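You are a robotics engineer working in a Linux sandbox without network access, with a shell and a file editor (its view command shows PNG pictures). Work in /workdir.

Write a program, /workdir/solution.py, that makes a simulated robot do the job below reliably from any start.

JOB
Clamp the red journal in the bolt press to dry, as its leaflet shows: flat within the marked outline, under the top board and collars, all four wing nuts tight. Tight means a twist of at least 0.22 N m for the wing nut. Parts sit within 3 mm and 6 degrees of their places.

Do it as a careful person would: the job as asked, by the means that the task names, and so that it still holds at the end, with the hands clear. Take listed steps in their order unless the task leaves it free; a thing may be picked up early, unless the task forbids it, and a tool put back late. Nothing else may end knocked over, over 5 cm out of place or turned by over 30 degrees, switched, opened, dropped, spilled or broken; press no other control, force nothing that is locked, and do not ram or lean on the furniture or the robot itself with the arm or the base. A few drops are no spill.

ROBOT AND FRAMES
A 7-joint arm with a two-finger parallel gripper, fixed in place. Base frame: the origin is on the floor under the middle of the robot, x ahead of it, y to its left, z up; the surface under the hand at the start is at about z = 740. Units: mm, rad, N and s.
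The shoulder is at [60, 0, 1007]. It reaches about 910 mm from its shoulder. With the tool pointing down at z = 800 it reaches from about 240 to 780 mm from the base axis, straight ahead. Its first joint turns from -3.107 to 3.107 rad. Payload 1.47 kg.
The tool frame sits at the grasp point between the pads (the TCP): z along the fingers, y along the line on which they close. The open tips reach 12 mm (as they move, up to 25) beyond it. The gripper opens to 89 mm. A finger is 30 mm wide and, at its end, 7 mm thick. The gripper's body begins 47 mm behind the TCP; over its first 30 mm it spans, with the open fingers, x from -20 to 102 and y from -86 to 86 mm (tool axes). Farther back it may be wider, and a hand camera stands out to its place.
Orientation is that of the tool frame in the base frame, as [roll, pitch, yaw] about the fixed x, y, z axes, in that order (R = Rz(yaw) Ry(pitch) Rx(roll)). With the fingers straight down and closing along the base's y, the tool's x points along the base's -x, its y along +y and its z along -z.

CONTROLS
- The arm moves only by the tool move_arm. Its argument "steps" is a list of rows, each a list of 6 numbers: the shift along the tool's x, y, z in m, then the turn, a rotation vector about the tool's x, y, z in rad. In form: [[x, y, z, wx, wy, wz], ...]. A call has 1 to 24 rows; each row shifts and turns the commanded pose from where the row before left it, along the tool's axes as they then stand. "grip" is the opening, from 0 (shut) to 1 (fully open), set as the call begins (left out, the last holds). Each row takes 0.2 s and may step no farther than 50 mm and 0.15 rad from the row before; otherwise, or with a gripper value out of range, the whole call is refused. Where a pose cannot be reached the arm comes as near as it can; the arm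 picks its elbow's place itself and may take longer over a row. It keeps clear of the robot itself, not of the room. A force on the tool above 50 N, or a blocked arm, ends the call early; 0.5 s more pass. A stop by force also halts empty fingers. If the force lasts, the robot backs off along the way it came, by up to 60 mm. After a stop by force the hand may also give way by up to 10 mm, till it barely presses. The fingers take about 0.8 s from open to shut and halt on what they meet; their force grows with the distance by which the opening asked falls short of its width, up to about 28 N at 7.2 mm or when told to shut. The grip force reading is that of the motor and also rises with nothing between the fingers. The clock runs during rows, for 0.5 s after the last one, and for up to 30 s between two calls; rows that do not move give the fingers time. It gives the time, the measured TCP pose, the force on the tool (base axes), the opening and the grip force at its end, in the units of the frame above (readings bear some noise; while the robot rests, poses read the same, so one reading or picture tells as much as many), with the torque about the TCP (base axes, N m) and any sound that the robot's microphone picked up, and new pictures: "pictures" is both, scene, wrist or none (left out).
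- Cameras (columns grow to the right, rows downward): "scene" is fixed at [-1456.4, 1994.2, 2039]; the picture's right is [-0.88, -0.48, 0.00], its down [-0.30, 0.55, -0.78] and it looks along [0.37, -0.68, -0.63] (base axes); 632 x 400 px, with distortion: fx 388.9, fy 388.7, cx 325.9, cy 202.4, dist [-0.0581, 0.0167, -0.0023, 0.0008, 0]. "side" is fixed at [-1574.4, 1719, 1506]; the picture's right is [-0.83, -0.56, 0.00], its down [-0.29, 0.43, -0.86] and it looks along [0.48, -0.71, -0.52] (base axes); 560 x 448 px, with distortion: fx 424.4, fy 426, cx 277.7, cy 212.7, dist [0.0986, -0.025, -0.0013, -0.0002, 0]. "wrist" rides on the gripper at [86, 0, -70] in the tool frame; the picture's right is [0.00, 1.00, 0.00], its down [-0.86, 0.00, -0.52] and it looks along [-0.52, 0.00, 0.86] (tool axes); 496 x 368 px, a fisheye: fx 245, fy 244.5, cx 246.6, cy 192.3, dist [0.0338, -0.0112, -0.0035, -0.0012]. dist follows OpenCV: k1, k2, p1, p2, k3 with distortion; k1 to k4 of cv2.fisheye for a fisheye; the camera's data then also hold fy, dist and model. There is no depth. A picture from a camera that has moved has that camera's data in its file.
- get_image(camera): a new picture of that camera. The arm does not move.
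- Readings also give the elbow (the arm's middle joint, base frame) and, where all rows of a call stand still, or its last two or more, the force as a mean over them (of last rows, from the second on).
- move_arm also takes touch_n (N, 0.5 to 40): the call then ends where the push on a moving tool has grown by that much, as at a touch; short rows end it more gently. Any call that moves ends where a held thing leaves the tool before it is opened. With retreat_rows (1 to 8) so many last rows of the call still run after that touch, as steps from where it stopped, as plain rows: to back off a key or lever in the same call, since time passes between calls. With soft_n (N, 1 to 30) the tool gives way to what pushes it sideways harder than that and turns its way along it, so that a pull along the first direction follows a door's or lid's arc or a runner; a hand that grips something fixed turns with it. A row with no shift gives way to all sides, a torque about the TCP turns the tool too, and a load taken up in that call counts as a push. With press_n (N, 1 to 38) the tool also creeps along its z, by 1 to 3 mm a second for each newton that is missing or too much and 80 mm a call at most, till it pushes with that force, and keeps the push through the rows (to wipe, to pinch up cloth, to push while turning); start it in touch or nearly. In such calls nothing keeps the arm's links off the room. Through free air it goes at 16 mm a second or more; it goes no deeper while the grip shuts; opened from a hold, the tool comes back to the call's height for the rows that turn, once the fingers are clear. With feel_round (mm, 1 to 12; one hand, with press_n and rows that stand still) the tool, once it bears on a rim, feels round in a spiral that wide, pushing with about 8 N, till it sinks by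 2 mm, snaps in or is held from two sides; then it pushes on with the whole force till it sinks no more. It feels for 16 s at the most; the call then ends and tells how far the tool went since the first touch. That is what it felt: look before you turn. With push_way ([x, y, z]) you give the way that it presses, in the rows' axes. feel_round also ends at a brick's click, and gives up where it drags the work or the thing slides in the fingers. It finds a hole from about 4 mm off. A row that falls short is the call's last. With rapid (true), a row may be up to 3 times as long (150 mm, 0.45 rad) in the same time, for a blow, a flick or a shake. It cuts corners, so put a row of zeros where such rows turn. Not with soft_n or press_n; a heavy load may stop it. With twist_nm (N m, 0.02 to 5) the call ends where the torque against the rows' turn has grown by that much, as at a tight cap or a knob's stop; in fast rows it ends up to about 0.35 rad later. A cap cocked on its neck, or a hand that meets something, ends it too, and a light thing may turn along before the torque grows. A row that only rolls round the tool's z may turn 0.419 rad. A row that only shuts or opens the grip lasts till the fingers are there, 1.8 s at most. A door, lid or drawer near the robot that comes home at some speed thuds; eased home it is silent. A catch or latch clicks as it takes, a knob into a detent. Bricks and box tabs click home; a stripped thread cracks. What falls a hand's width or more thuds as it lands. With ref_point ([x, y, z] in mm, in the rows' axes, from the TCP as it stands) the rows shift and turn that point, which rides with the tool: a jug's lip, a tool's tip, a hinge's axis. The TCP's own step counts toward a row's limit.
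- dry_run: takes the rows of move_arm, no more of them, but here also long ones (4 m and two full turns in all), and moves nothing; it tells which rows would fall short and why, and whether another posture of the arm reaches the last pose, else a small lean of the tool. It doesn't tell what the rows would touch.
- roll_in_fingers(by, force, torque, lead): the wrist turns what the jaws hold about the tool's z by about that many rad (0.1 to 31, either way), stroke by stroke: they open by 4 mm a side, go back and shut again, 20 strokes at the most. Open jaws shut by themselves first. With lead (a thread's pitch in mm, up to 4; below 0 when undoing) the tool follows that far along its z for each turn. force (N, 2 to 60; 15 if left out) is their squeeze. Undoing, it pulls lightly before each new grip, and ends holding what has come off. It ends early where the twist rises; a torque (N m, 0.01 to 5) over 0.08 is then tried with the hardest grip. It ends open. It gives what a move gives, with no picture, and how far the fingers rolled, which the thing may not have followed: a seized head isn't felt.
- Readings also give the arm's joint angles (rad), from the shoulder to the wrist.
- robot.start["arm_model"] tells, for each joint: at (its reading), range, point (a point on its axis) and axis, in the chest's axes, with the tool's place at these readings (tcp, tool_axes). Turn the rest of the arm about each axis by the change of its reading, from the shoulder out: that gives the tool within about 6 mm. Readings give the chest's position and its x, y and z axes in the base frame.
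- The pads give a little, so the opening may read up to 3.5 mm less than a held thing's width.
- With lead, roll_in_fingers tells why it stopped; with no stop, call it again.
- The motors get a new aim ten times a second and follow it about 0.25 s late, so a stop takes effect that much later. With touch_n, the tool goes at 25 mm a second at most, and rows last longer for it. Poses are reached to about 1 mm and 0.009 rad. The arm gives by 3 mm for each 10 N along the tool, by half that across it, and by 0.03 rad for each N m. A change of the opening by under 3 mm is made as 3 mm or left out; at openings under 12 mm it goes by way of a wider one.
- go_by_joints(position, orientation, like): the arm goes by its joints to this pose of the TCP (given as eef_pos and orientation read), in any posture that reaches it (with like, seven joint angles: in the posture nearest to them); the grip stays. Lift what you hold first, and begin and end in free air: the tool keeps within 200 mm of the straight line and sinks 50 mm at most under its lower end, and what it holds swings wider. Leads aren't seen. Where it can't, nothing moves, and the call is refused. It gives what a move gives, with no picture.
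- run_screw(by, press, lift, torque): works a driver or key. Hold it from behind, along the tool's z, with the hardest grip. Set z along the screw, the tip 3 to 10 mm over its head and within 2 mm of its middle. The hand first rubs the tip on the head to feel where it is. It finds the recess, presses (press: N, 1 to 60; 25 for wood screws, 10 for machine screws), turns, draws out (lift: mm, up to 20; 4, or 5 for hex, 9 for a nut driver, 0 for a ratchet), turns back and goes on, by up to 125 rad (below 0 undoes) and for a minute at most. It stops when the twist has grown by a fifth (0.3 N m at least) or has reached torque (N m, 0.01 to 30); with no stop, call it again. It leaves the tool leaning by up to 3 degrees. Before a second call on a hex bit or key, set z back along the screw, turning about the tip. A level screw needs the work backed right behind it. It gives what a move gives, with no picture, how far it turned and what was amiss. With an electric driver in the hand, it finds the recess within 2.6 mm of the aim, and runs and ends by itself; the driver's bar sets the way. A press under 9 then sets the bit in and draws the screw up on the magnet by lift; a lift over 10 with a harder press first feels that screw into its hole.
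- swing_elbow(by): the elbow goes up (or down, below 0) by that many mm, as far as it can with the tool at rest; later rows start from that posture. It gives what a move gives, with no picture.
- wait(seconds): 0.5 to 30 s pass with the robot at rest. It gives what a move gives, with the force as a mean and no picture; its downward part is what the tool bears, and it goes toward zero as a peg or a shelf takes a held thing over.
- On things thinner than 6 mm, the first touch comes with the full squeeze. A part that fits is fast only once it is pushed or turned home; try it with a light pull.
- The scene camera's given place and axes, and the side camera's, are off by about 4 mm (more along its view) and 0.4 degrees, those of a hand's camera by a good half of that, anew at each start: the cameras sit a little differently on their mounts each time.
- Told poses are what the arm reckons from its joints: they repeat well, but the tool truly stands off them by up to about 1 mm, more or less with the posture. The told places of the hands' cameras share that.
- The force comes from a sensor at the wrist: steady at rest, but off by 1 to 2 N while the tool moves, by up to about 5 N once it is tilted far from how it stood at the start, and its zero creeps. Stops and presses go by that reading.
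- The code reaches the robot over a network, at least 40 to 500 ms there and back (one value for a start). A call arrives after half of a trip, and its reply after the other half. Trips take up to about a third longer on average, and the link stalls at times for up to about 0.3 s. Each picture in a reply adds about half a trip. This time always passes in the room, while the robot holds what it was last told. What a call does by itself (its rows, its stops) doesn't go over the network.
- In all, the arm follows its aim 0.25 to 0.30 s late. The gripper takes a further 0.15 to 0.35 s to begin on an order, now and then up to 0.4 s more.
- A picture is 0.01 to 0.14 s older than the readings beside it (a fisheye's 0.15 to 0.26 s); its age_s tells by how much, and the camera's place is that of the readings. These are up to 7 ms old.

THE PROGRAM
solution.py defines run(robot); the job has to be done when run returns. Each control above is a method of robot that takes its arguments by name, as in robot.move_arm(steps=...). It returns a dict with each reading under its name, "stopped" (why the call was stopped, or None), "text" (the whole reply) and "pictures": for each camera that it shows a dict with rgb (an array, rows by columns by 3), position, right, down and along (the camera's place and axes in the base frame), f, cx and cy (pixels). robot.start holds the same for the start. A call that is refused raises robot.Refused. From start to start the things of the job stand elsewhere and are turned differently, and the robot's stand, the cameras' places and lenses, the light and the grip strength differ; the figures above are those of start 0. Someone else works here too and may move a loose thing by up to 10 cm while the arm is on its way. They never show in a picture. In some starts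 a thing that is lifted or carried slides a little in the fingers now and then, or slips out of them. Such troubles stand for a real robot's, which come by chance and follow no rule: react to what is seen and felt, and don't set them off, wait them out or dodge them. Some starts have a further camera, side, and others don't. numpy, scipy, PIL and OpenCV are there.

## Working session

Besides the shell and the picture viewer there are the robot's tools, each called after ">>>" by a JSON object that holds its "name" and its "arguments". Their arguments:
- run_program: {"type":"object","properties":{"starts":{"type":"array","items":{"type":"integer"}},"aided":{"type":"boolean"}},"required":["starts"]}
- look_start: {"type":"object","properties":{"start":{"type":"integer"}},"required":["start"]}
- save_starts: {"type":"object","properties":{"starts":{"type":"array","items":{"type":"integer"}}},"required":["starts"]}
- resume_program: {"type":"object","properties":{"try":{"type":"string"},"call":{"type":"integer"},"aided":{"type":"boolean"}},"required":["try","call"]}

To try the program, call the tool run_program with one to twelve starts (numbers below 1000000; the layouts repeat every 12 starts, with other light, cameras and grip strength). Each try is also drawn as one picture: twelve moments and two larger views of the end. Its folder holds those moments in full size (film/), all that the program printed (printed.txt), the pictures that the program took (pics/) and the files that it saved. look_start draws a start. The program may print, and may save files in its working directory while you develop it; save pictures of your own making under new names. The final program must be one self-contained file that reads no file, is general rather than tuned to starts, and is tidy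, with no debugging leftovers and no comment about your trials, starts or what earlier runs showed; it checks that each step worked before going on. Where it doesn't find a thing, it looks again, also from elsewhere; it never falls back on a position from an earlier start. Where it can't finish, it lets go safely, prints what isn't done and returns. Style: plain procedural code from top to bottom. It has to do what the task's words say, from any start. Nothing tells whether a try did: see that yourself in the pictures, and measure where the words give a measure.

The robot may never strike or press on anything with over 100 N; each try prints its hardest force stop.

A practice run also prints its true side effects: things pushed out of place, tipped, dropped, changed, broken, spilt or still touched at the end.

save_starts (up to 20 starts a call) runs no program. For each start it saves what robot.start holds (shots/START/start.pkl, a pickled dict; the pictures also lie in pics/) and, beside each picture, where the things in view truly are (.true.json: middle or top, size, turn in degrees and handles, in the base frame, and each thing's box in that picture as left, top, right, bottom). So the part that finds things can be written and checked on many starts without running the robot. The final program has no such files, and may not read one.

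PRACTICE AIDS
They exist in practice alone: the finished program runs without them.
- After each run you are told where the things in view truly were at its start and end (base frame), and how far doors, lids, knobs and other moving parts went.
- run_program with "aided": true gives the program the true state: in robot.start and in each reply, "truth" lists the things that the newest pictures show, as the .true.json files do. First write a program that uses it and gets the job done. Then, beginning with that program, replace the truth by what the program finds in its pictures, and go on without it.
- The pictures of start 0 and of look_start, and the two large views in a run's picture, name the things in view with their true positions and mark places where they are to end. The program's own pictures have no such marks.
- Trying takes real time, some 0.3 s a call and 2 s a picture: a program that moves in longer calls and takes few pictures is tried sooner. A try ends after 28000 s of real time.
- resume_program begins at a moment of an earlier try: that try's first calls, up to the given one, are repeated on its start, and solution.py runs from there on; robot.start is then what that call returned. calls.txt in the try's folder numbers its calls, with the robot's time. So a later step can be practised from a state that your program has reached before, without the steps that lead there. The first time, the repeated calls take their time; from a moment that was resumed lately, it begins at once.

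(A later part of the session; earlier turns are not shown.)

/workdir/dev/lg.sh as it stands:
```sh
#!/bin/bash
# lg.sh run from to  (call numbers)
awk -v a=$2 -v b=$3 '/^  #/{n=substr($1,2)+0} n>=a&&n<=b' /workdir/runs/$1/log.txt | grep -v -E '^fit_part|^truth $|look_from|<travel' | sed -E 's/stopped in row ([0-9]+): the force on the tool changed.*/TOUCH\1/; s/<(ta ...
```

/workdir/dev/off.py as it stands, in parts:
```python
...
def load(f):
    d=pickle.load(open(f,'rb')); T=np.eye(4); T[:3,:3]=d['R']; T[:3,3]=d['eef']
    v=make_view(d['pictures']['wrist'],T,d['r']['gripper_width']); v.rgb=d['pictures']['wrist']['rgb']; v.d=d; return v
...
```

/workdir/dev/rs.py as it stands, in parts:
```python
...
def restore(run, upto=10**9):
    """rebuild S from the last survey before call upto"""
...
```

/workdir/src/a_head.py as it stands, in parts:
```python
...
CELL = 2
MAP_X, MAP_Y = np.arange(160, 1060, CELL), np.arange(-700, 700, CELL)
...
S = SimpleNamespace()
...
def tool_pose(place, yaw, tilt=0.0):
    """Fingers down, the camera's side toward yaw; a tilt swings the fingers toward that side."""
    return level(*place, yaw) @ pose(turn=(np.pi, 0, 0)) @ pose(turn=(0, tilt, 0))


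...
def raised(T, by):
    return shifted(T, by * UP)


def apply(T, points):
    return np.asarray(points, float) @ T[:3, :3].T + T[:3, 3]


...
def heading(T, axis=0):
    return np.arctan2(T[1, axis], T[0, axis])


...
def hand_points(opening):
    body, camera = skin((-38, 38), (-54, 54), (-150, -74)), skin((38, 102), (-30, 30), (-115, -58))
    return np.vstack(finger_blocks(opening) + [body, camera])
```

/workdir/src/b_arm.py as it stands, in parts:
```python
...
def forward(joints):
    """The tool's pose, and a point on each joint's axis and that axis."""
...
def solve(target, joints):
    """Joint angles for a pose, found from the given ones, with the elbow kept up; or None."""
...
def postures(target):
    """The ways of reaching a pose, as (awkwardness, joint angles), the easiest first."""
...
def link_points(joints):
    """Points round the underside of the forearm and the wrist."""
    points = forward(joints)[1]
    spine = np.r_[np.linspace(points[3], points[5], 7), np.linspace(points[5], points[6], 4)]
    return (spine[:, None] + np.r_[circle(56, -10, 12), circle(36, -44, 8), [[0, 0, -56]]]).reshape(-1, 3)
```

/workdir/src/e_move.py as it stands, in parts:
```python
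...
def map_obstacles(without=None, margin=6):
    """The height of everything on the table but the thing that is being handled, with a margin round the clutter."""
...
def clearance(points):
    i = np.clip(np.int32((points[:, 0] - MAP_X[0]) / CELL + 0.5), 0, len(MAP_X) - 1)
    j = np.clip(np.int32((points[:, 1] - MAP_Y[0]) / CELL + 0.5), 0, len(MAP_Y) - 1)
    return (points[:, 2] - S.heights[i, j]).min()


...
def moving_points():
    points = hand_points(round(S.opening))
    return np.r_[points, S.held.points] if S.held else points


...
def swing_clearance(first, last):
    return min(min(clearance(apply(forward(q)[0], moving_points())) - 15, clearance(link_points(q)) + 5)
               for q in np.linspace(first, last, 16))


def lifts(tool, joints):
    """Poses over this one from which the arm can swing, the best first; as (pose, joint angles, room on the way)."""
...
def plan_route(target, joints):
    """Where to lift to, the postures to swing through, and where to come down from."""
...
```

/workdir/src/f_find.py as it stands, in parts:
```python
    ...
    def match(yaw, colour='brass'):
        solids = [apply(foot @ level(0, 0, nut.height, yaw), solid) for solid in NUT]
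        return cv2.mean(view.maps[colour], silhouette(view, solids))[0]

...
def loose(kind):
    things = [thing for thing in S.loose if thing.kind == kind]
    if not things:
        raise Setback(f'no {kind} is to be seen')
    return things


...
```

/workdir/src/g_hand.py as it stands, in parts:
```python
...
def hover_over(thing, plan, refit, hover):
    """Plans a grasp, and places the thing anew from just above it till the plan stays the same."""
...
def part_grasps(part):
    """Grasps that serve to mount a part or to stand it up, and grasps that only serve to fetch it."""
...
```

```bash
cd /workdir; dev/lg.sh 018_start10 512 520 200 | grep -v truth; dev/lg.sh 018_start10 536 622 170 | grep -v -E "truth|nuts \{" | head -90
```

```text
  #512 1051.8 settle_at<slip_over_bolts<mount n3  [695.6, -129.2, 885.5] y78.3 F[0.0, 0.2, -0.8] Tz-0.01 w4.1/25  
  #513 1054.2 feel_to<slip_over_bolts<mount n9 (touch_n=4) [695.7, -129.2, 878.3] y78.3 F[0.0, 0.5, 0.0] Tz-0.01 w4.1/25  TOUCH7
  #514 1055.7 feel_to<slip_over_bolts<mount n5 (touch_n=4) [695.9, -129.5, 878.4] y78.3 F[-0.2, 0.6, 0.1] Tz-0.01 w4.1/25  TOUCH3
  #515 1061.6 slip_over_bolts<mount<start_nut n3 (press_n=8, feel_round=4) [696.4, -127.7, 871.9] y78.2 F[0.6, -0.2, -0.1] Tz-0.02 w4.1/25  stopped in row 3: it sank and bears again, or is held from t
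slip_over_bolts  -> True
mount (2, 6) -> [ 695.95 -129.59  838.54]
  #516 1067.0 roll<start_nut n22 (press_n=5) [695.8, -131.2, 871.4] y-101.7 F[-2.9, 1.5, 5.5] Tz0.03 w4.1/25  
  #517 1069.1 feel_to<start_nut n6 (touch_n=4) [695.8, -131.1, 871.4] y-101.7 F[1.0, 0.4, -2.1] Tz0.01 w4.1/25  
start_nut SETBACK the nut didn't take the thread
work SETBACK the nut didn't take the thread
  #518 1070.2 move_to<free_hand n1  [689.3, -132.6, 884.7] y-102.0 F[-3.6, -2.1, -21.6] Tz0.05 w4.4/25  
free_hand SETBACK the nut slipped out of the fingers
  #520 1073.5 move_to<free_hand n2  [692.7, -130.4, 1012.2] y-101.7 F[0.1, 0.4, -0.5] Tz-0.01 w0.0/22  
free_hand () -> None
bolts <603.0 -182.0 773.5 y58.6 z1.00> -> (<601.5 -178.3 773.5 y58.9 z1.00>, 0.65)
bolts <601.5 -178.3 773.5 y58.9 z1.00> -> (<600.9 -178.8 773.5 y58.8 z1.00>, 0.67)
find_parts  -> (nut<469.3 183.2 747.9 y-61.8 z0.00>)
run_nut_down (0) -> None
run_nut_down (1) -> None
  #538 1108.2 move_to<free_hand<check_press n2  [560.1, -165.3, 979.5] y-13.9 F[0.3, 0.3, -0.6] Tz-0.01 w0.0/22  
free_hand () -> None
  #539 1109.3 open_to<check_press n1 (grip=0.00) [560.3, -165.3, 979.2] y-13.9 F[0.1, 0.2, -0.7] Tz-0.01 w0.0/22  
bolts <602.9 -182.8 773.5 y58.4 z1.00> -> (<600.8 -178.9 773.5 y58.8 z1.00>, 0.66)
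bolts <600.8 -178.9 773.5 y58.8 z1.00> -> (<600.9 -179.0 773.5 y58.8 z1.00>, 0.66)
  #542 1114.4 open_to<pinch_nut<start_nut n1 (grip=0.58) [561.2, -169.7, 933.3] y-13.9 F[-0.2, 0.4, -0.4] Tz0.0 w52.4/0  
  #543 1117.1 go_by_joints<swing_to<<genexpr> n0  [691.2, -122.9, 932.1] y76.3 F[-0.1, 0.1, -0.5] Tz-0.01 w52.4/0 q[-0.21  0.64  0.02  1.24 -0.01  1.26 -1.52] 
  #545 1119.4 look<look<check_bolt n1  [690.2, -123.6, 918.3] y75.7 F[0.2, 0.3, -0.4] Tz0.0 w52.4/0  
bolts <600.9 -179.0 773.5 y58.8 z1.00> -> (<602.0 -175.9 773.5 y58.8 z1.00>, 0.66)
check_bolt (2) -> [1.08 3.14 0.  ]
  #546 1122.6 feel_to<pinch_nut<start_nut n10 (touch_n=4) [690.5, -123.7, 872.1] y76.2 F[0.1, 0.4, -0.3] Tz-0.01 w52.4/0  
  #547 1124.0 settle_at<pinch_nut<start_nut n2  [690.5, -123.5, 873.3] y76.2 F[0.1, 0.2, -0.4] Tz0.0 w52.4/0  
  #548 1125.3 settle_at<pinch_nut<start_nut n2  [690.4, -123.5, 873.1] y75.7 F[0.3, 0.4, -0.3] Tz0.0 w52.4/0  
  #549 1127.4 shut<pinch_nut<start_nut n1 (grip=0.00) [691.3, -123.6, 872.1] y75.7 F[3.0, -0.4, -0.5] Tz-0.01 w4.1/25  
  #550 1132.7 roll<start_nut n22 (press_n=5) [691.9, -120.5, 871.4] y-101.3 F[2.3, 3.4, 4.1] Tz0.04 w4.1/24  
  #551 1134.6 feel_to<start_nut n6 (touch_n=4) [691.8, -120.4, 871.4] y-101.2 F[0.9, 0.7, 0.0] Tz0.0 w4.1/24  TOUCH5
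  #552 1135.8 move_to<start_nut n1  [691.8, -120.4, 871.4] y-101.2 F[0.6, 0.3, -0.4] Tz-0.01 w4.1/25  
  #553 1137.7 open_to<start_nut n1 (grip=0.58) [691.8, -120.5, 871.4] y-101.2 F[0.2, 0.5, -0.3] Tz0.0 w51.7/0  
start_nut (2) -> None
  #554 1138.8 open_to<pinch_nut<turn_nut n1 (grip=0.58) [691.8, -120.4, 871.4] y-101.2 F[0.1, 0.4, -0.5] Tz0.0 w51.7/0  
  #555 1141.4 roll<pinch_nut<turn_nut n8  [692.2, -120.7, 872.0] y78.9 F[0.2, 0.1, -0.4] Tz0.0 w51.7/0  
  #556 1142.7 settle_at<pinch_nut<turn_nut n2  [691.0, -123.2, 870.4] y78.6 F[0.0, 0.3, -0.1] Tz0.0 w51.7/0  
  #557 1144.0 settle_at<pinch_nut<turn_nut n2  [691.2, -123.9, 871.8] y78.6 F[0.1, 0.5, -0.4] Tz0.0 w51.7/0  
  #558 1146.0 shut<pinch_nut<turn_nut n1 (grip=0.00) [691.6, -123.9, 871.5] y78.6 F[1.1, -0.1, -0.5] Tz-0.01 w4.1/25  
  #559 1150.1 roll<turn_nut<run_nut_down n16 (twist_nm=0.20) [692.2, -119.9, 870.6] y-101.0 F[0.9, 4.2, -0.2] Tz0.04 w4.1/25 q[ 0.14  0.75 -0.49  1.33  0.36  1.16  1.38] 
turn_nut (2, 0.20) -> 3.13
  #560 1152.4 open_to<pinch_nut<turn_nut n1 (grip=0.58) [692.3, -120.4, 870.8] y-101.0 F[0.2, 0.5, -0.2] Tz0.0 w52.4/0  
  #561 1155.0 roll<pinch_nut<turn_nut n8  [691.0, -123.6, 871.3] y78.7 F[0.3, 0.1, -0.5] Tz0.01 w52.4/0  
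  #562 1156.3 settle_at<pinch_nut<turn_nut n2  [692.1, -122.7, 871.3] y79.1 F[-0.1, 0.3, -0.3] Tz0.0 w52.4/0  
  #563 1157.7 settle_at<pinch_nut<turn_nut n2  [692.1, -122.5, 871.0] y78.6 F[0.0, 0.1, -0.3] Tz0.0 w52.4/0  
  #564 1159.8 shut<pinch_nut<turn_nut n1 (grip=0.00) [691.8, -122.4, 870.9] y78.6 F[0.2, 0.1, -0.4] Tz0.0 w4.1/26  
  #565 1163.9 roll<turn_nut<run_nut_down n16 (twist_nm=0.20) [691.8, -122.1, 870.3] y-101.0 F[-1.1, 2.5, 0.0] Tz0.03 w4.1/25 q[ 0.14  0.75 -0.48  1.33  0.36  1.16  1.38] 
turn_nut (2, 0.20) -> 3.13
  #566 1165.8 open_to<pinch_nut<turn_nut n1 (grip=0.58) [691.6, -122.3, 870.8] y-101.2 F[-0.1, 0.1, -0.4] Tz0.0 w51.7/0  
  #567 1168.3 roll<pinch_nut<turn_nut n8  [691.8, -122.3, 870.9] y79.3 F[-0.2, 0.3, -0.3] Tz0.01 w51.7/0  
  #568 1169.7 settle_at<pinch_nut<turn_nut n2  [691.6, -122.4, 870.1] y78.7 F[-0.1, 0.4, -0.5] Tz0.01 w51.7/0  
  #569 1171.6 shut<pinch_nut<turn_nut n1 (grip=0.00) [691.8, -122.3, 869.9] y78.7 F[0.8, 0.2, -0.7] Tz0.0 w4.1/25  
  #570 1176.5 roll<turn_nut<run_nut_down n16 (twist_nm=0.20) [691.7, -121.9, 869.3] y-101.4 F[0.6, 0.3, -0.6] Tz-0.02 w4.1/25 q[ 0.14  0.74 -0.48  1.34  0.35  1.14  1.39]
turn_nut (2, 0.20) -> 3.14
  #571 1179.3 open_to<pinch_nut<turn_nut n1 (grip=0.58) [691.7, -122.4, 869.7] y-101.4 F[0.0, 0.5, -0.6] Tz0.0 w52.0/0  
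  #572 1181.8 roll<pinch_nut<turn_nut n8  [691.8, -122.0, 869.7] y78.9 F[-0.1, 0.2, -0.3] Tz0.0 w52.0/0  
  #573 1183.1 settle_at<pinch_nut<turn_nut n2  [691.8, -122.2, 869.9] y78.6 F[0.1, 0.5, -0.5] Tz0.0 w52.0/0  
  #574 1184.8 shut<pinch_nut<turn_nut n1 (grip=0.00) [691.7, -122.3, 869.6] y78.6 F[0.1, 0.5, -0.3] Tz-0.01 w4.1/25  
  #575 1189.0 roll<turn_nut<run_nut_down n16 (twist_nm=0.20) [691.9, -121.8, 868.8] y-101.2 F[0.2, 2.9, -0.3] Tz0.04 w4.1/26 q[ 0.13  0.74 -0.47  1.34  0.35  1.14  1.39] 
turn_nut (2, 0.20) -> 3.14
  #576 1190.7 open_to<pinch_nut<turn_nut n1 (grip=0.58) [691.7, -122.6, 869.4] y-101.2 F[-0.1, 0.3, -0.2] Tz0.0 w51.7/0  
  #577 1193.3 roll<pinch_nut<turn_nut n8  [691.7, -122.5, 870.4] y79.1 F[0.1, 0.2, -0.5] Tz0.0 w51.7/0  
  #578 1194.6 settle_at<pinch_nut<turn_nut n2  [691.8, -122.5, 867.9] y78.8 F[0.0, 0.4, -0.3] Tz-0.01 w51.7/0  
  #579 1196.0 settle_at<pinch_nut<turn_nut n2  [691.5, -121.4, 869.0] y78.3 F[-0.2, 0.6, -0.7] Tz0.0 w51.7/0  
  #580 1198.1 shut<pinch_nut<turn_nut n1 (grip=0.00) [691.8, -121.5, 868.8] y78.2 F[1.1, 0.1, -0.5] Tz0.0 w4.1/25  
  #581 1202.3 roll<turn_nut<run_nut_down n16 (twist_nm=0.20) [691.5, -122.7, 868.5] y-101.6 F[1.2, -2.7, -0.6] Tz0.04 w4.1/25 q[ 0.13  0.74 -0.47  1.34  0.34  1.14  1.4 ]
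turn_nut (2, 0.20) -> 3.14
  #582 1204.2 open_to<pinch_nut<turn_nut n1 (grip=0.58) [691.9, -122.1, 869.2] y-101.4 F[0.1, 0.4, -0.6] Tz0.0 w52.0/0  
  #583 1206.7 roll<pinch_nut<turn_nut n8  [691.6, -121.2, 869.4] y78.7 F[0.2, 0.3, -0.4] Tz0.0 w52.0/0  
  #584 1208.0 settle_at<pinch_nut<turn_nut n2  [691.6, -122.9, 867.7] y78.4 F[0.0, 0.2, -0.5] Tz0.0 w52.0/0  
  #585 1209.4 settle_at<pinch_nut<turn_nut n2  [691.7, -121.5, 868.9] y78.4 F[-0.1, 0.5, -0.5] Tz0.01 w52.0/0  
  #586 1211.3 shut<pinch_nut<turn_nut n1 (grip=0.00) [691.8, -121.5, 868.5] y78.2 F[1.2, 0.7, -0.4] Tz-0.01 w4.1/25  
  #587 1215.6 roll<turn_nut<run_nut_down n16 (twist_nm=0.20) [691.6, -122.1, 867.8] y-101.4 F[0.5, -1.1, -0.7] Tz0.0 w4.1/25 q[ 0.15  0.74 -0.49  1.34  0.36  1.14  1.39] 
turn_nut (2, 0.20) -> 3.13
run_nut_down (2) -> None
  #588 1217.1 open_to<free_hand<check_press n1 (grip=0.23) [692.5, -121.9, 868.9] y-101.4 F[0.2, 0.4, -0.6] Tz0.01 w20.1/0  
  #589 1218.4 move_to<free_hand<check_press n2  [691.5, -122.2, 913.1] y-101.4 F[0.2, 0.7, -1.0] Tz0.0 w20.1/0  
free_hand () -> None
  #590 1220.2 open_to<check_press n1 (grip=0.00) [692.1, -121.9, 913.4] y-101.4 F[0.1, 0.4, -0.6] Tz0.0 w0.0/22  
  #592 1224.2 go_by_joints<swing_to<<genexpr> n0  [560.6, -169.4, 935.4] y-13.8 F[0.2, 0.5, -0.7] Tz0.0 w0.0/22 q[-0.32  0.18 -0.01  1.92  0.01  0.99 -0.09] 
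bolts <602.9 -182.0 773.5 y58.4 z1.00> -> (<601.1 -178.8 773.5 y58.8 z1.00>, 0.66)
bolts <601.1 -178.8 773.5 y58.8 z1.00> -> (<601.1 -178.6 773.5 y58.9 z1.00>, 0.66)
plan_part  -> <449.9 172.8 766.0 y-151.8 z-1.00> o57 stand up
  #595 1229.1 open_to<hover_over n1 (grip=0.64) [561.3, -169.6, 933.5] y-14.0 F[0.3, 0.6, -0.6] Tz-0.01 w56.8/0  
  #596 1233.8 go_by_joints<swing_to<<genexpr> n0  [450.4, 173.0, 821.2] y-151.5 F[0.2, 0.4, -0.3] Tz0.01 w56.8/0 q[ 0.16  0.55  0.36  1.77  2.89 -0.87  0.14] 
  #597 1235.0 look<look<hover_over n1  [450.5, 172.7, 821.1] y-151.5 F[0.1, 0.0, -0.6] Tz0.01 w56.8/0  
plan_part  -> <449.7 172.5 766.0 y-152.9 z-1.00> o57 stand up
  #598 1237.0 settle_at<pick_up n3  [449.5, 172.2, 795.8] y-152.9 F[0.1, 0.5, -0.5] Tz0.0 w56.8/0  
  #599 1239.5 feel_to<pick_up n8 (touch_n=4) [449.8, 172.9, 766.4] y-152.9 F[0.1, 0.5, -0.6] Tz0.01 w56.8/0  
  #600 1241.6 feel_to<pick_up n8 (touch_n=3) [449.4, 172.9, 761.9] y-152.9 F[-0.1, 0.6, -0.1] Tz0.0 w56.8/0  TOUCH6
  #601 1243.2 feel_to<pick_up n5 (touch_n=3) [449.2, 172.1, 761.9] y-153.3 F[0.0, 0.1, -0.1] Tz0.01 w56.8/0  TOUCH3
  #602 1244.5 settle_at<pick_up n2  [450.2, 172.6, 764.1] y-152.8 F[0.1, 0.6, -0.5] Tz0.0 w56.8/0  
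  #603 1245.8 settle_at<pick_up n2  [450.2, 172.6, 764.2] y-152.8 F[0.0, 0.5, -0.5] Tz0.01 w56.8/0  
  #604 1248.1 shut<pick_up n1 (grip=0.00) [449.4, 172.5, 764.4] y-152.8 F[-0.2, 0.6, -0.3] Tz0.0 w40.8/27  
  #605 1249.8 move_to<pick_up n4  [449.5, 172.6, 809.0] y-152.9 F[0.0, 0.7, -1.0] Tz0.0 w40.8/27  
  #606 1255.0 go_by_joints<swing_to<<genexpr> n0  [555.4, -150.6, 937.5] y-31.5 F[1.0, 2.5, -1.2] Tz-0.45 w40.8/27 q[-0.1   0.34  0.06  2.64  0.53 -1.14 -0.1 ] 
  #608 1259.1 feel_to<set_down<stand_up n9 (touch_n=4) [555.3, -150.8, 851.1] y-31.2 F[1.2, 2.5, -1.4] Tz-0.47 w40.8/26  
  #609 1262.2 feel_to<set_down<stand_up n14 (touch_n=3) [555.6, -150.5, 839.5] y-31.7 F[1.1, 2.5, -0.5] Tz-0.48 w40.8/27  TOUCH11
  #610 1263.7 feel_to<set_down<stand_up n6 (touch_n=3) [555.4, -150.6, 839.5] y-31.9 F[1.0, 2.2, -0.6] Tz-0.46 w40.8/27  TOUCH3
  #611 1265.2 open_to<let_go<set_down n1 (grip=0.64) [555.4, -150.6, 839.4] y-31.9 F[1.1, 2.5, -1.0] Tz-0.47 w56.8/0  
```

```bash
cd /workdir; cat > dev/tips.py <<'E'
import sys,glob,re,pickle,numpy as np
for d in sorted(glob.glob(f'/workdir/runs/{sys.argv[1]}_start*')):
    L=open(d+'/log.txt').read().split('\n')
    for i,l in enumerate(L):
        if ' shut<pick_up' in l and 'grip=0.00' in l:
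            plan=[x for x in L[:i] if x.startswith('plan_')][-1]
            if 'plan_part' not in plan or 'mount' in plan: continue
            fit=[x for x in L[:i] if x.startswith('fit_part')][-1]
            if 'nut' not in fit: continue
            n=int(re.match(r'  #(\d+)',l)[1])
            v=[f for f in sorted(glob.glob(d+'/v*hover_over.pkl')) if int(f.split('/v')[-1][:4])<n][-1]
            P=pickle.load(open(v,'rb')); p=np.array(eval(re.search(r'\[.*?\]',l[l.index(')'):])[0]))
            T=[t for t in P['truth'] or [] if t['name']=='wing nut']
            t=min(T,key=lambda t:np.hypot(*(np.array(t['centre'][:2])-p[:2]))) if T else None
            yaw=np.radians(float(re.search(r' y(-?[\d.]+)',l)[1])+180)
            off=(np.array(t['centre'][:2])-p[:2]) if t else np.zeros(2)
            al,ac=off@[np.cos(yaw),np.sin(yaw)],off@[-np.sin(yaw),np.cos(yaw)]
            prev=[x for x in L[:i] if x.startswith('  #') and 'feel_to' in x][-1]
            pz=eval(re.search(r'\[.*?\]',prev[prev.index(')'):])[0])[2]
            out='?'
            for x in L[i:]:
                if 'SETBACK' in x: 
                    c=[y for y in L[i:L.index(x,i)] if y.startswith('  #')]
                    out=x.split('SETBACK')[1][:24]+f' +{len(c)-1} '+c[-1].split()[2][:28];break
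                if 'open_to<let_go' in x: out='ok';break
            print(d[-11:].replace('start','s').strip('/'),n,plan.split(' o')[1][:10],'t',t and t['tilt'],'fit',re.search(r'z-?[\d.]+>',fit)[0],fit.split(',')[-1][:5],f'al{al:.1f} ac{ac:.1f} touch{pz-P["table"]:.1f} z{p[2]-P["table"]:.1f}',re.search(r'w[\d.]+/\d+',l)[0],out)
E
python3 dev/tips.py '01[678]' > /tmp/tips.txt; wc -l /tmp/tips.txt; grep -v ' ok$' /tmp/tips.txt; echo; grep ' ok$' /tmp/tips.txt | awk '{print $(NF-1)}' | cut -d/ -f1 | sort | uniq -c | tr '\n' ' '; echo; grep ' ok$' /tmp/tips.txt | tail -25
```

```text
107 /tmp/tips.txt
016_s0 294 57 stand u t 90 fit z0.00>  0.91 al10.0 ac0.8 touch22.6 z25.6 w40.7/28  the nut slipped out of  +1 move_to<pick_up<take_part
016_s0 412 57 stand u t 90 fit z0.00>  0.88 al12.1 ac-1.5 touch22.4 z24.7 w40.7/28  no way there +3 swing_to<travel<set_down
016_s1 267 57 fetch c t 90 fit z0.00>  0.90 al-5.8 ac-0.8 touch22.5 z25.1 w40.0/28  no clear way to reach i +1 move_to<pick_up<take_part
016_s10 343 57 fetch c t 90 fit z0.00>  0.87 al3.5 ac-0.6 touch22.1 z24.8 w40.1/27  no clear way to reach i +1 move_to<pick_up<take_part
016_s3 341 57 fetch c t 90 fit z0.00>  0.87 al-7.0 ac0.8 touch22.6 z25.0 w40.7/28  no clear way to reach i +1 move_to<pick_up<take_part
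016_s4 326 57 fetch c t 90 fit z0.00>  0.90 al-4.7 ac-1.2 touch22.2 z24.8 w40.8/28  no clear way to reach i +1 move_to<pick_up<take_part
016_s5 329 38 fetch c t 90 fit z0.00>  0.88 al-0.8 ac-0.8 touch25.4 z27.1 w21.8/28  the nut slipped out of  +3 swing_to<travel<set_down
016_s5 601 57 stand u t 90 fit z0.00>  0.89 al8.2 ac-0.2 touch22.8 z26.0 w40.2/28  the nut slipped out of  +3 swing_to<travel<set_down
016_s6 381 57 stand u t 90 fit z0.00>  0.87 al10.8 ac1.3 touch22.5 z25.3 w39.9/25  the nut slipped out of  +6 feel_to<set_down<stand_up
016_s8 438 57 fetch c t 90 fit z0.00>  0.89 al6.4 ac-0.7 touch22.5 z25.0 w40.0/28  no clear way to reach i +1 move_to<pick_up<take_part
017_s0 582 57 fetch c t 90 fit z0.00>  0.90 al3.8 ac-2.4 touch22.3 z25.0 w40.7/28  the nut slipped out of  +1 move_to<pick_up<take_part
017_s1 499 57 stand u t 90 fit z0.00>  0.90 al11.2 ac-1.0 touch22.5 z25.1 w40.0/28  the nut slipped out of  +7 feel_to<set_down<stand_up
017_s2 530 57 stand u t 90 fit z0.00>  0.82 al11.0 ac0.7 touch22.3 z25.3 w39.9/27  the nut slipped out of  +6 feel_to<set_down<stand_up
017_s5 461 57 stand u t 90 fit z0.00>  0.87 al9.9 ac-2.2 touch22.7 z25.5 w41.0/28  the nut slipped out of  +1 move_to<pick_up<take_part
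017_s5 629 57 stand u t 90 fit z0.00>  0.87 al10.6 ac-0.3 touch23.0 z25.6 w40.2/28  the nut slipped out of  +1 move_to<pick_up<take_part
017_s5 664 57 stand u t 90 fit z0.00>  0.88 al10.4 ac-1.4 touch22.8 z25.4 w40.2/28  the nut slipped out of  +1 move_to<pick_up<take_part
017_s5 700 57 stand u t 90 fit z0.00>  0.86 al11.5 ac-1.3 touch22.8 z26.1 w40.2/28  the nut slipped out of  +2 move_to<travel<set_down
018_s11 439 57 stand u t 122 fit z-0.52>  0.86 al11.5 ac-0.8 touch22.3 z25.1 w40.9/28  the nut slipped out of  +4 go_by_joints<swing_to<swing_
018_s11 479 57 stand u t 90 fit z0.00>  0.89 al9.1 ac0.4 touch22.7 z25.7 w40.0/28  the nut slipped out of  +6 feel_to<set_down<stand_up
018_s4 361 57 stand u t 90 fit z0.00>  0.88 al13.5 ac-1.3 touch22.4 z25.4 w3.6/25  the fingers didn't clos +0 shut<pick_up<take_part

      1 w11.9       1 w12.0       2 w12.1       2 w12.2       1 w16.0       1 w19.9       1 w21.8       2 w39.9       5 w40.0       2 w40.1       3 w40.2       2 w40.3      24 w40.7      28 w40.8       8 w40.9       4 w41.0 
018_s10 653 57 fetch c t 0 fit z1.00>  0.89 al-11.4 ac-0.8 touch100.1 z101.3 w40.8/26 ok
018_s11 258 57 stand u t 90 fit z0.00>  0.91 al9.5 ac1.0 touch22.4 z25.2 w40.9/28 ok
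018_s11 362 57 stand u t 90 fit z0.00>  0.90 al11.3 ac-1.6 touch22.4 z24.9 w40.9/28 ok
018_s11 420 57 fetch c t 122 fit z0.00>  0.74 al-4.7 ac-0.9 touch96.5 z99.2 w40.9/28 ok
018_s11 525 57 stand u t 90 fit z0.00>  0.89 al9.0 ac0.6 touch22.3 z25.1 w40.9/27 ok
018_s11 639 57 stand u t 90 fit z0.00>  0.89 al11.7 ac1.3 touch22.1 z24.8 w40.9/28 ok
018_s3 234 57 stand u t 90 fit z0.00>  0.90 al9.3 ac0.4 touch22.3 z24.7 w40.7/28 ok
018_s3 336 57 fetch c t 90 fit z0.00>  0.84 al-3.0 ac0.2 touch22.2 z24.8 w40.7/28 ok
018_s3 356 57 stand u t 90 fit z0.00>  0.89 al10.6 ac-2.0 touch22.3 z25.4 w40.3/28 ok
018_s3 380 57 fetch c t 0 fit z1.00>  0.90 al7.6 ac-0.5 touch101.1 z100.5 w40.7/29 ok
018_s3 466 57 stand u t 90 fit z0.00>  0.91 al10.8 ac1.9 touch22.3 z24.8 w40.7/28 ok
018_s3 562 57 stand u t 90 fit z0.00>  0.90 al8.3 ac-0.6 touch22.3 z24.9 w40.7/28 ok
018_s4 254 57 stand u t 90 fit z0.00>  0.90 al10.3 ac-1.2 touch22.4 z25.0 w40.8/28 ok
018_s4 339 57 fetch c t 90 fit z0.00>  0.90 al-5.6 ac-0.8 touch21.9 z24.7 w40.8/28 ok
018_s4 473 57 stand u t 90 fit z0.00>  0.85 al10.0 ac-1.0 touch22.3 z24.9 w40.8/28 ok
018_s4 566 57 stand u t 90 fit z0.00>  0.90 al10.8 ac2.4 touch22.2 z24.6 w40.8/28 ok
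018_s6 290 57 stand u t 90 fit z0.00>  0.89 al11.5 ac-2.1 touch22.4 z25.0 w40.7/25 ok
018_s6 385 57 stand u t 90 fit z0.00>  0.87 al7.8 ac-0.1 touch22.4 z25.1 w40.7/25 ok
018_s6 476 57 stand u t 90 fit z0.00>  0.87 al10.7 ac-0.1 touch22.4 z24.9 w40.7/25 ok
018_s6 570 57 stand u t 90 fit z0.00>  0.86 al10.4 ac0.6 touch22.6 z25.6 w40.7/25 ok
018_s8 273 57 stand u t 90 fit z0.00>  0.90 al12.7 ac1.2 touch22.2 z24.9 w40.8/28 ok
018_s8 382 49 stand u t 90 fit z0.00>  0.88 al9.9 ac-1.5 touch23.8 z25.0 w40.8/27 ok
018_s8 410 57 fetch c t 0 fit z1.00>  0.90 al0.6 ac0.9 touch99.6 z100.6 w40.8/28 ok
018_s8 510 57 stand u t 90 fit z0.00>  0.90 al11.5 ac1.3 touch22.5 z24.9 w40.8/28 ok
018_s8 612 57 stand u t 90 fit z0.00>  0.85 al9.0 ac1.5 touch22.4 z24.9 w40.8/28 ok
```

```bash
cd /workdir; cat dev/rs.py; cat dev/t25.py; cat dev/off.py; dev/lg.sh 018_start10 612 622 200 | grep -v -E "nuts \{" | head -30
```

```text
exec(open('/workdir/dev/off.py').read())
def restore(run, upto=10**9):
    """rebuild S from the last survey before call upto"""
    s=int(run.split('start')[1])%12
    st=pickle.load(open(f'/workdir/shots/{s}/start.pkl','rb')); learn_arm(st); S.joints=np.array(st['joint angles'])
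    S.lens=np.array([86,0,-70.])
    fs=[f for f in sorted(glob.glob(f'/workdir/runs/{run}/v*.pkl')) if int(f.split('/')[-1][1:5])<=upto]
    sv=[f for f in fs if 'survey' in f][-6:]; d=pickle.load(open(fs[-1],'rb'))
    S.camera_fix,S.press,S.table,S.collars,S.board_on,S.nuts=d['fix'],d['press'],d['table'],d['collars'],d['board_on'],d.get('nuts',{})
    S.journal_in=S.board_on; S.held=None; S.opening=0
    views=[load(f) for f in sv]
    S.clutter=map_clutter(views)
    r=[t for t in d['truth'] or [] if t['name']=='book rest'] or tr(s,'book rest'); S.rest=level(*r[0]['centre'][:2],748,np.radians(r[0]['yaw']+90))
    paint(S.clutter, apply(S.rest, box((190, 110, 0))), 0); paint(S.clutter, apply(S.press, box((260, 170, 0))), 0)
    S.loose=[]; S.loose=find_parts(views); map_obstacles(); return views
def showmap(out='/tmp/a.png'):
    im=cv2.applyColorMap(np.uint8(np.clip((S.heights-S.table)*2,0,255)),cv2.COLORMAP_VIRIDIS)[::-1,::-1]
    return np.ascontiguousarray(im)
exec(open('/workdir/dev/rs.py').read())
restore('016_start9'); p=S.loose[0]; map_obstacles(without=p)
best,others=part_grasps(p)
out=[]
for c,tool,w in others:
    ps=postures(tool)
    if not ps: continue
    pts=[apply(tool,hand_points(x)) for x in (w,w+8)]; pts=np.vstack(pts)
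    i=np.int32((pts[:,0]-MAP_X[0])/CELL+.5);j=np.int32((pts[:,1]-MAP_Y[0])/CELL+.5); cl=pts[:,2]-S.heights[i,j]
    out.append((round(cl.min(),1),w,round(np.degrees(heading(tool))),round(tool[2,2],2),pts[cl.argmin()].round(),solve(raised(tool,55),ps[0][1]) is not None))
for o in sorted(out,key=lambda o:-o[0])[:8]: print(o)
print(MAP_Y[np.flatnonzero(S.heights[int((804-160)/2)]>S.table+1)][[0,-1]], [ (y,S.heights[322,(y+700)//2]-S.table) for y in range(84,110,4)])
import pickle,glob,time,sys
for f in sorted(glob.glob('/workdir/src/[a-w]_*.py')): exec(compile(open(f).read(),f,'exec'))
np.set_printoptions(precision=2,suppress=True,linewidth=170)
S.camera_fix=np.eye(4); S.table=740.
def load(f):
    d=pickle.load(open(f,'rb')); T=np.eye(4); T[:3,:3]=d['R']; T[:3,3]=d['eef']
    v=make_view(d['pictures']['wrist'],T,d['r']['gripper_width']); v.rgb=d['pictures']['wrist']['rgb']; v.d=d; return v
def tr(s,name): return [t for t in pickle.load(open(f'/workdir/runs/007_start{s}/truth.pk','rb')) if t['name']==name]
def err(T,t,period=180): return np.r_[T[:2,3]-t['centre'][:2],wrap(np.degrees(heading(T))-t['yaw'],period)]
def maps(vs,names,out='/workdir/dev/v.png'):
    rows=[]
    for v in vs:
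        im=v.rgb[...,::-1].copy(); c,_=cv2.findContours(np.uint8(v.seen),cv2.RETR_LIST,cv2.CHAIN_APPROX_NONE); cv2.drawContours(im,c,-1,(0,255,0),1)
        rows.append(np.hstack([im]+[cv2.cvtColor(np.uint8(255*v.maps[n]),cv2.COLOR_GRAY2BGR) for n in names]))
    cv2.imwrite(out,np.vstack(rows))
  #612 1266.8 move_to<let_go<set_down n3  [554.8, -149.7, 884.2] y-31.9 F[0.8, 2.7, -1.3] Tz-0.48 w56.8/0  
plan_part  -> <563.3 -155.3 853.8 y58.8 z-1.00> o22 mount
  #613 1268.6 open_to<hover_over n1 (grip=0.25) [555.0, -149.9, 884.3] y-31.9 F[0.9, 2.5, -1.4] Tz-0.45 w21.8/0  
  #615 1273.5 go_by_joints<swing_to<<genexpr> n0  [400.4, -104.6, 935.7] y58.9 F[-0.1, 0.9, -0.7] Tz0.0 w21.8/0 q[-0.25 -0.35 -0.05  2.48 -0.02  1.01 -1.31] 
  #617 1276.7 look<look<hover_over n1  [563.6, -155.6, 908.6] y58.8 F[-0.2, 1.0, -0.4] Tz0.0 w21.8/0  
truth press [595.0, -165.0, 790.0] -114 t0 | journal [595.0, -166.0, 786.0] -114 t0 | board [594.0, -163.0, 820.0] -114 t0 | collar [513.0, -231.0, 820.0] -23 t0 | collar [590.0, -59.0, 820.0] 96 t0 |
plan_part  -> <562.6 -155.7 853.8 y58.7 z-1.00> o22 mount
  #618 1278.5 settle_at<pick_up n2  [562.7, -156.1, 883.8] y58.8 F[-0.1, 0.7, -0.6] Tz0.0 w21.8/0  
  #619 1281.0 feel_to<pick_up n8 (touch_n=4) [562.6, -156.3, 859.4] y58.8 F[-0.4, 0.6, 0.4] Tz0.0 w21.8/0  TOUCH8
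  #620 1282.4 feel_to<pick_up n2 (touch_n=4) [562.6, -156.2, 859.4] y58.7 F[0.0, 0.8, -0.2] Tz0.0 w21.8/0  TOUCH2
start_nut SETBACK the fingers met something on their way down to the nut
work SETBACK the fingers met something on their way down to the nut
  #621 1283.7 move_to<free_hand n2  [562.1, -155.6, 904.0] y58.7 F[-0.1, 0.7, -0.5] Tz0.01 w21.8/0  
free_hand () -> None
  #622 1285.4 open_to<survey<take_stock n1 (grip=0.00) [562.6, -155.8, 904.5] y58.7 F[-0.2, 0.6, -0.5] Tz0.01 w0.0/22  
```

```bash
cd /workdir; cat > dev/t26.py <<'E'
exec(open('/workdir/dev/rs.py').read())
restore('018_start10',594)
print(S.arm.low,S.arm.high)
a=np.array([-0.32,0.18,-0.01,1.92,0.01,0.99,-0.09]); b=np.array([0.16,0.55,0.36,1.77,2.89,-0.87,0.14])
S.opening=57; S.joints=a; S.tool=forward(a)[0]
for q in np.linspace(a,b,21):
    T=forward(q)[0]; print(T[:3,3].round(),T[:3,2].round(2),round(clearance(apply(T,moving_points()))),round(clearance(link_points(q))))
tool=tool_pose((449.9,172.8,766),np.radians(-151.8))
for s,q in postures(tool): print(s,q)
j=solve(raised(tool,55),postures(tool)[0][1]); print(j)
print([(o[:3,3].round(),q,r) for o,q,r in lifts(raised(tool,55),j)])
st,stops,end=plan_route(raised(tool,55),j); print(st[:3,3],stops,end[:3,3], swing_clearance(a,stops[-1]))
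E
python3 dev/t26.py
cat > dev/t27.py <<'E'
exec(open('/workdir/dev/rs.py').read())
restore('018_start11',890); p=S.loose[0]; map_obstacles(p,-20)
best,others=part_grasps(p)
out=[]
for c,tool,w in others:
    ps=postures(tool)
    pts=np.vstack([apply(tool,hand_points(x)) for x in (w,max(22,w+8))])
    i=np.int32((pts[:,0]-MAP_X[0])/CELL+.5);j=np.int32((pts[:,1]-MAP_Y[0])/CELL+.5); cl=pts[:,2]-S.heights[i,j]
    out.append((round(cl.min(),1),w,round(np.degrees(heading(tool))),round(tool[2,2],2),pts[cl.argmin()].round(),len(ps),ps and solve(raised(tool,55),ps[0][1]) is not None))
for o in sorted(out,key=lambda o:-o[0])[:14]: print(o)
E
python3 dev/t27.py
```

```text
[-2.93 -1.9  -2.93  0.07 -2.93 -1.54 -2.93] [2.93 1.94 2.93 3.04 2.93 2.99 2.93]
[ 560. -169.  937.] [ 0.05 -0.01 -1.  ] 101 201
[ 596. -135.  941.] [ 0.17  0.08 -0.98] 67 203
[ 628. -104.  949.] [ 0.28  0.15 -0.95] 77 205
[658. -78. 958.] [ 0.38  0.22 -0.9 ] 108 194
[683. -56. 968.] [ 0.47  0.26 -0.84] 123 184
[704. -38. 978.] [ 0.55  0.29 -0.78] 113 184
[721. -25. 985.] [ 0.63  0.29 -0.72] 132 182
[734. -16. 989.] [ 0.69  0.28 -0.67] 164 191
[742. -10. 989.] [ 0.74  0.25 -0.63] 166 185
[745.  -5. 985.] [ 0.77  0.21 -0.6 ] 150 176
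[743.  -2. 976.] [ 0.79  0.16 -0.59] 129 166
[736.   3. 963.] [ 0.79  0.11 -0.6 ] 109 188
[724.   8. 945.] [ 0.78  0.05 -0.63] 108 175
[706.  16. 925.] [ 0.74  0.   -0.67] 65 190
[682.  27. 904.] [ 0.69 -0.04 -0.72] 53 176
[654.  42. 882.] [ 0.62 -0.07 -0.78] 60 175
[620.  61. 861.] [ 0.53 -0.08 -0.85] 71 164
[582.  84. 843.] [ 0.42 -0.09 -0.91] 49 183
[540. 110. 829.] [ 0.29 -0.07 -0.95] 57 177
[495. 139. 821.] [ 0.15 -0.05 -0.99] 43 169
[449. 170. 820.] [-0.   -0.01 -1.  ] 58 174
2.6048505396998656 [ 0.26  0.64  0.24  1.78  2.93 -0.75  0.11]
2.6048508732582056 [ 0.26  0.64  0.24  1.78  2.93 -0.75  0.11]
2.638763817694798 [ 0.58  0.64 -0.24  1.78 -2.93 -0.75 -0.26]
[ 0.2   0.54  0.31  1.76  2.93 -0.87  0.11]
[(array([450., 173., 821.]), array([ 0.2 ,  0.54,  0.31,  1.76,  2.93, -0.87,  0.11]), np.float64(59.33148524767296))]
[ 559.62 -169.27  937.38] [array([ 0.2 ,  0.54,  0.31,  1.76,  2.93, -0.87,  0.11])] [449.9 172.8 821. ] 31.78133828122168
(np.float64(-67.2), 41, -12, np.float64(-0.99), array([467., -78., 787.]), 6, True)
(np.float64(-67.2), 41, 168, np.float64(-0.99), array([467., -78., 787.]), 3, True)
(np.float64(-68.8), 17, 55, np.float64(-0.99), array([ 471., -136.,  744.]), 6, True)
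(np.float64(-68.8), 17, -125, np.float64(-0.99), array([ 471., -136.,  744.]), 6, True)
(np.float64(-69.6), 17, 67, np.float64(-0.99), array([ 471., -137.,  744.]), 6, True)
(np.float64(-69.6), 17, -113, np.float64(-0.99), array([ 471., -137.,  744.]), 6, True)
(np.float64(-70.1), 17, -125, np.float64(-0.96), array([ 472., -135.,  743.]), 5, True)
(np.float64(-70.1), 17, 55, np.float64(-0.96), array([ 472., -135.,  743.]), 6, True)
(np.float64(-71.0), 41, 168, np.float64(-1.0), array([470., -84., 783.]), 3, True)
(np.float64(-71.0), 41, -12, np.float64(-1.0), array([470., -84., 783.]), 6, True)
(np.float64(-71.9), 17, 78, np.float64(-0.99), array([ 469., -151.,  741.]), 6, True)
(np.float64(-71.9), 17, -102, np.float64(-0.99), array([ 469., -151.,  741.]), 6, True)
(np.float64(-71.9), 17, -113, np.float64(-0.96), array([ 471., -136.,  741.]), 6, True)
(np.float64(-71.9), 17, 67, np.float64(-0.96), array([ 471., -136.,  741.]), 6, True)
```

```bash
cd /workdir; dev/lg.sh 018_start11 479 492 175 | grep -v -E "nuts \{|^truth"; dev/lg.sh 017_start2 530 540 175 | grep -v -E "nuts \{|^truth";  dev/lg.sh 017_start1 499 508 175 | grep -v -E "nuts \{|^truth"; grep -h "set_down<stand_up" runs/018_*/log.txt | grep -E "n14|n13" | awk '{print $8,$14,$15}' | sed 's/ stopped.*//' | tr '\n' ' '
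```

```text
  #479 905.1 shut<pick_up n1 (grip=0.00) [338.1, -141.4, 764.9] y106.0 F[-0.3, 0.0, -0.1] Tz-0.01 w40.0/28  
  #480 906.8 move_to<pick_up n4  [337.7, -141.3, 809.5] y106.1 F[-0.3, 0.1, -0.2] Tz-0.02 w40.0/28  
  #482 912.7 go_by_joints<swing_to<<genexpr> n0  [484.8, -177.1, 936.7] y19.7 F[-0.7, 0.1, -0.4] Tz-0.09 w40.0/28 q[-0.76 -0.   -0.09  2.61  1.81  1.23 -2.61] 
  #484 916.8 feel_to<set_down<stand_up n9 (touch_n=4) [485.0, -176.1, 849.5] y21.5 F[-0.4, -0.2, -0.4] Tz-0.03 w40.0/28  
  #485 919.7 feel_to<set_down<stand_up n14 (touch_n=3) [485.8, -175.7, 837.2] y20.0 F[-0.6, -0.1, 0.0] Tz-0.07 w26.7/1  TOUCH10
start_nut SETBACK the nut slipped out of the fingers
work SETBACK the nut slipped out of the fingers
  #486 921.0 move_to<free_hand n2  [485.4, -175.0, 883.1] y20.1 F[-0.5, -0.5, -0.6] Tz-0.01 w15.7/28  
free_hand () -> None
  #487 922.0 open_to<survey<take_stock n1 (grip=0.00) [485.5, -175.3, 883.0] y20.0 F[-0.8, -0.3, -0.6] Tz-0.05 w15.7/28  
REFUSED go_by_joints it found no way there; nothing moved [-0.44 -0.75  0.01  2.56  0.15  1.06 -0.48] [-0.8   0.01 -0.04  2.61  1.81  1.23 -2.62]
  #490 926.0 go_by_joints<swing_to<swing_to n0  [425.9, -68.2, 968.3] y10.5 F[-0.4, 0.2, -0.1] Tz-0.08 w15.7/28 q[-0.64 -0.38  0.01  2.59  0.99  1.15 -1.56] 
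REFUSED go_by_joints it found no way there; nothing moved [-0.44 -0.75  0.01  2.56  0.15  1.06 -0.48] [-0.64 -0.38  0.01  2.59  0.99  1.15 -1.56]
  #492 927.9 go_by_joints<swing_to<swing_to n0  [390.9, -78.0, 988.1] y10.0 F[-0.4, 0.2, -0.2] Tz-0.06 w15.7/28 q[-0.5  -0.56 -0.02  2.58  0.55  1.1  -1.01] 
  #530 1018.3 shut<pick_up n1 (grip=0.00) [656.0, 141.2, 764.8] y2.4 F[-0.1, -0.4, 0.5] Tz0.01 w39.9/27  
  #531 1020.0 move_to<pick_up n4  [655.7, 141.3, 809.2] y2.4 F[0.0, -0.4, -0.2] Tz0.0 w39.9/28  
  #533 1026.6 go_by_joints<swing_to<<genexpr> n0  [512.4, -145.1, 943.7] y-71.7 F[0.4, 0.2, 0.0] Tz-0.04 w39.9/28 q[ 0.24  0.23 -0.02  2.39 -1.61  1.48  2.62] 
  #535 1030.5 feel_to<set_down<stand_up n9 (touch_n=4) [512.0, -145.4, 846.6] y-72.4 F[0.4, -0.1, 0.2] Tz-0.03 w39.9/28  
  #536 1033.2 feel_to<set_down<stand_up n13 (touch_n=3) [512.3, -145.4, 837.0] y-74.0 F[0.4, 0.1, 0.1] Tz-0.03 w28.9/0  TOUCH9
start_nut SETBACK the nut slipped out of the fingers
work SETBACK the nut slipped out of the fingers
  #537 1034.4 move_to<free_hand n2  [511.8, -146.3, 881.8] y-72.4 F[0.3, 0.1, 0.1] Tz-0.04 w15.6/27  
free_hand () -> None
  #538 1035.5 open_to<survey<take_stock n1 (grip=0.00) [512.3, -145.9, 881.7] y-73.4 F[0.4, 0.2, 0.1] Tz-0.05 w15.6/28  
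  #540 1041.0 go_by_joints<swing_to<<genexpr> n0  [358.5, 1.6, 1035.8] y0.1 F[-0.1, -0.4, 0.0] Tz0.02 w15.6/28 q[ 0.01 -0.9   0.    2.64 -0.    1.1   0.01] 
  #499 815.2 shut<pick_up n1 (grip=0.00) [569.3, 307.5, 764.4] y54.7 F[1.0, 0.3, 1.0] Tz-0.01 w40.0/28  
  #500 816.6 move_to<pick_up n4  [569.3, 307.1, 809.7] y54.7 F[0.9, 0.1, 0.5] Tz-0.03 w40.0/28  
REFUSED go_by_joints it found no way there; nothing moved [-0.14  0.26 -0.01  2.81 -0.17 -1.2   0.02] [ 0.5   0.11  0.04  1.99 -0.01  1.05 -0.41]
  #503 821.2 go_by_joints<swing_to<swing_to n0  [607.6, 118.1, 881.3] y31.1 F[1.8, 1.4, 1.3] Tz-0.09 w40.0/28 q[ 0.18  0.19  0.02  2.4  -0.09 -0.07 -0.19] 
  #504 823.3 go_by_joints<swing_to<swing_to n0  [544.3, -29.9, 940.2] y0.7 F[3.6, 1.7, 2.0] Tz-0.26 w40.0/28 q[-0.14  0.26 -0.01  2.81 -0.16 -1.2   0.02] 
  #506 826.6 feel_to<set_down<stand_up n8 (touch_n=4) [545.1, -29.6, 853.2] y0.8 F[3.7, 2.0, 2.4] Tz-0.27 w40.0/27  
  #507 829.2 feel_to<set_down<stand_up n14 (touch_n=3) [544.8, -29.3, 841.8] y0.8 F[3.8, 1.7, 2.2] Tz-0.25 w26.9/2  TOUCH10
start_nut SETBACK the nut slipped out of the fingers
work SETBACK the nut slipped out of the fingers
  #508 830.1 move_to<free_hand n2  [544.6, -29.8, 886.9] y0.8 F[3.6, 1.5, 1.9] Tz-0.21 w3.9/26  
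free_hand () -> None
839.5] w40.8/27 839.1] w40.8/27 840.5] w40.1/27 839.5] w40.8/27 839.3] w40.9/27 843.0] w40.9/28 837.2] w26.7/1 836.3] w40.9/28 839.0] w40.9/28 837.0] w40.7/28 837.3] w40.3/28 837.3] w40.7/28 836.2] w40.7/28 836.0] w40.8/28 836.0] w40.8/28 837.2] w40.8/28 840.9] w40.7/24 839.8] w40.7/25 842.9] w40.7/25 842.2] w40.7/26 839.1] w40.8/28 836.6] w40.8/28 838.2] w40.8/28 837.0] w40.8/28 
```

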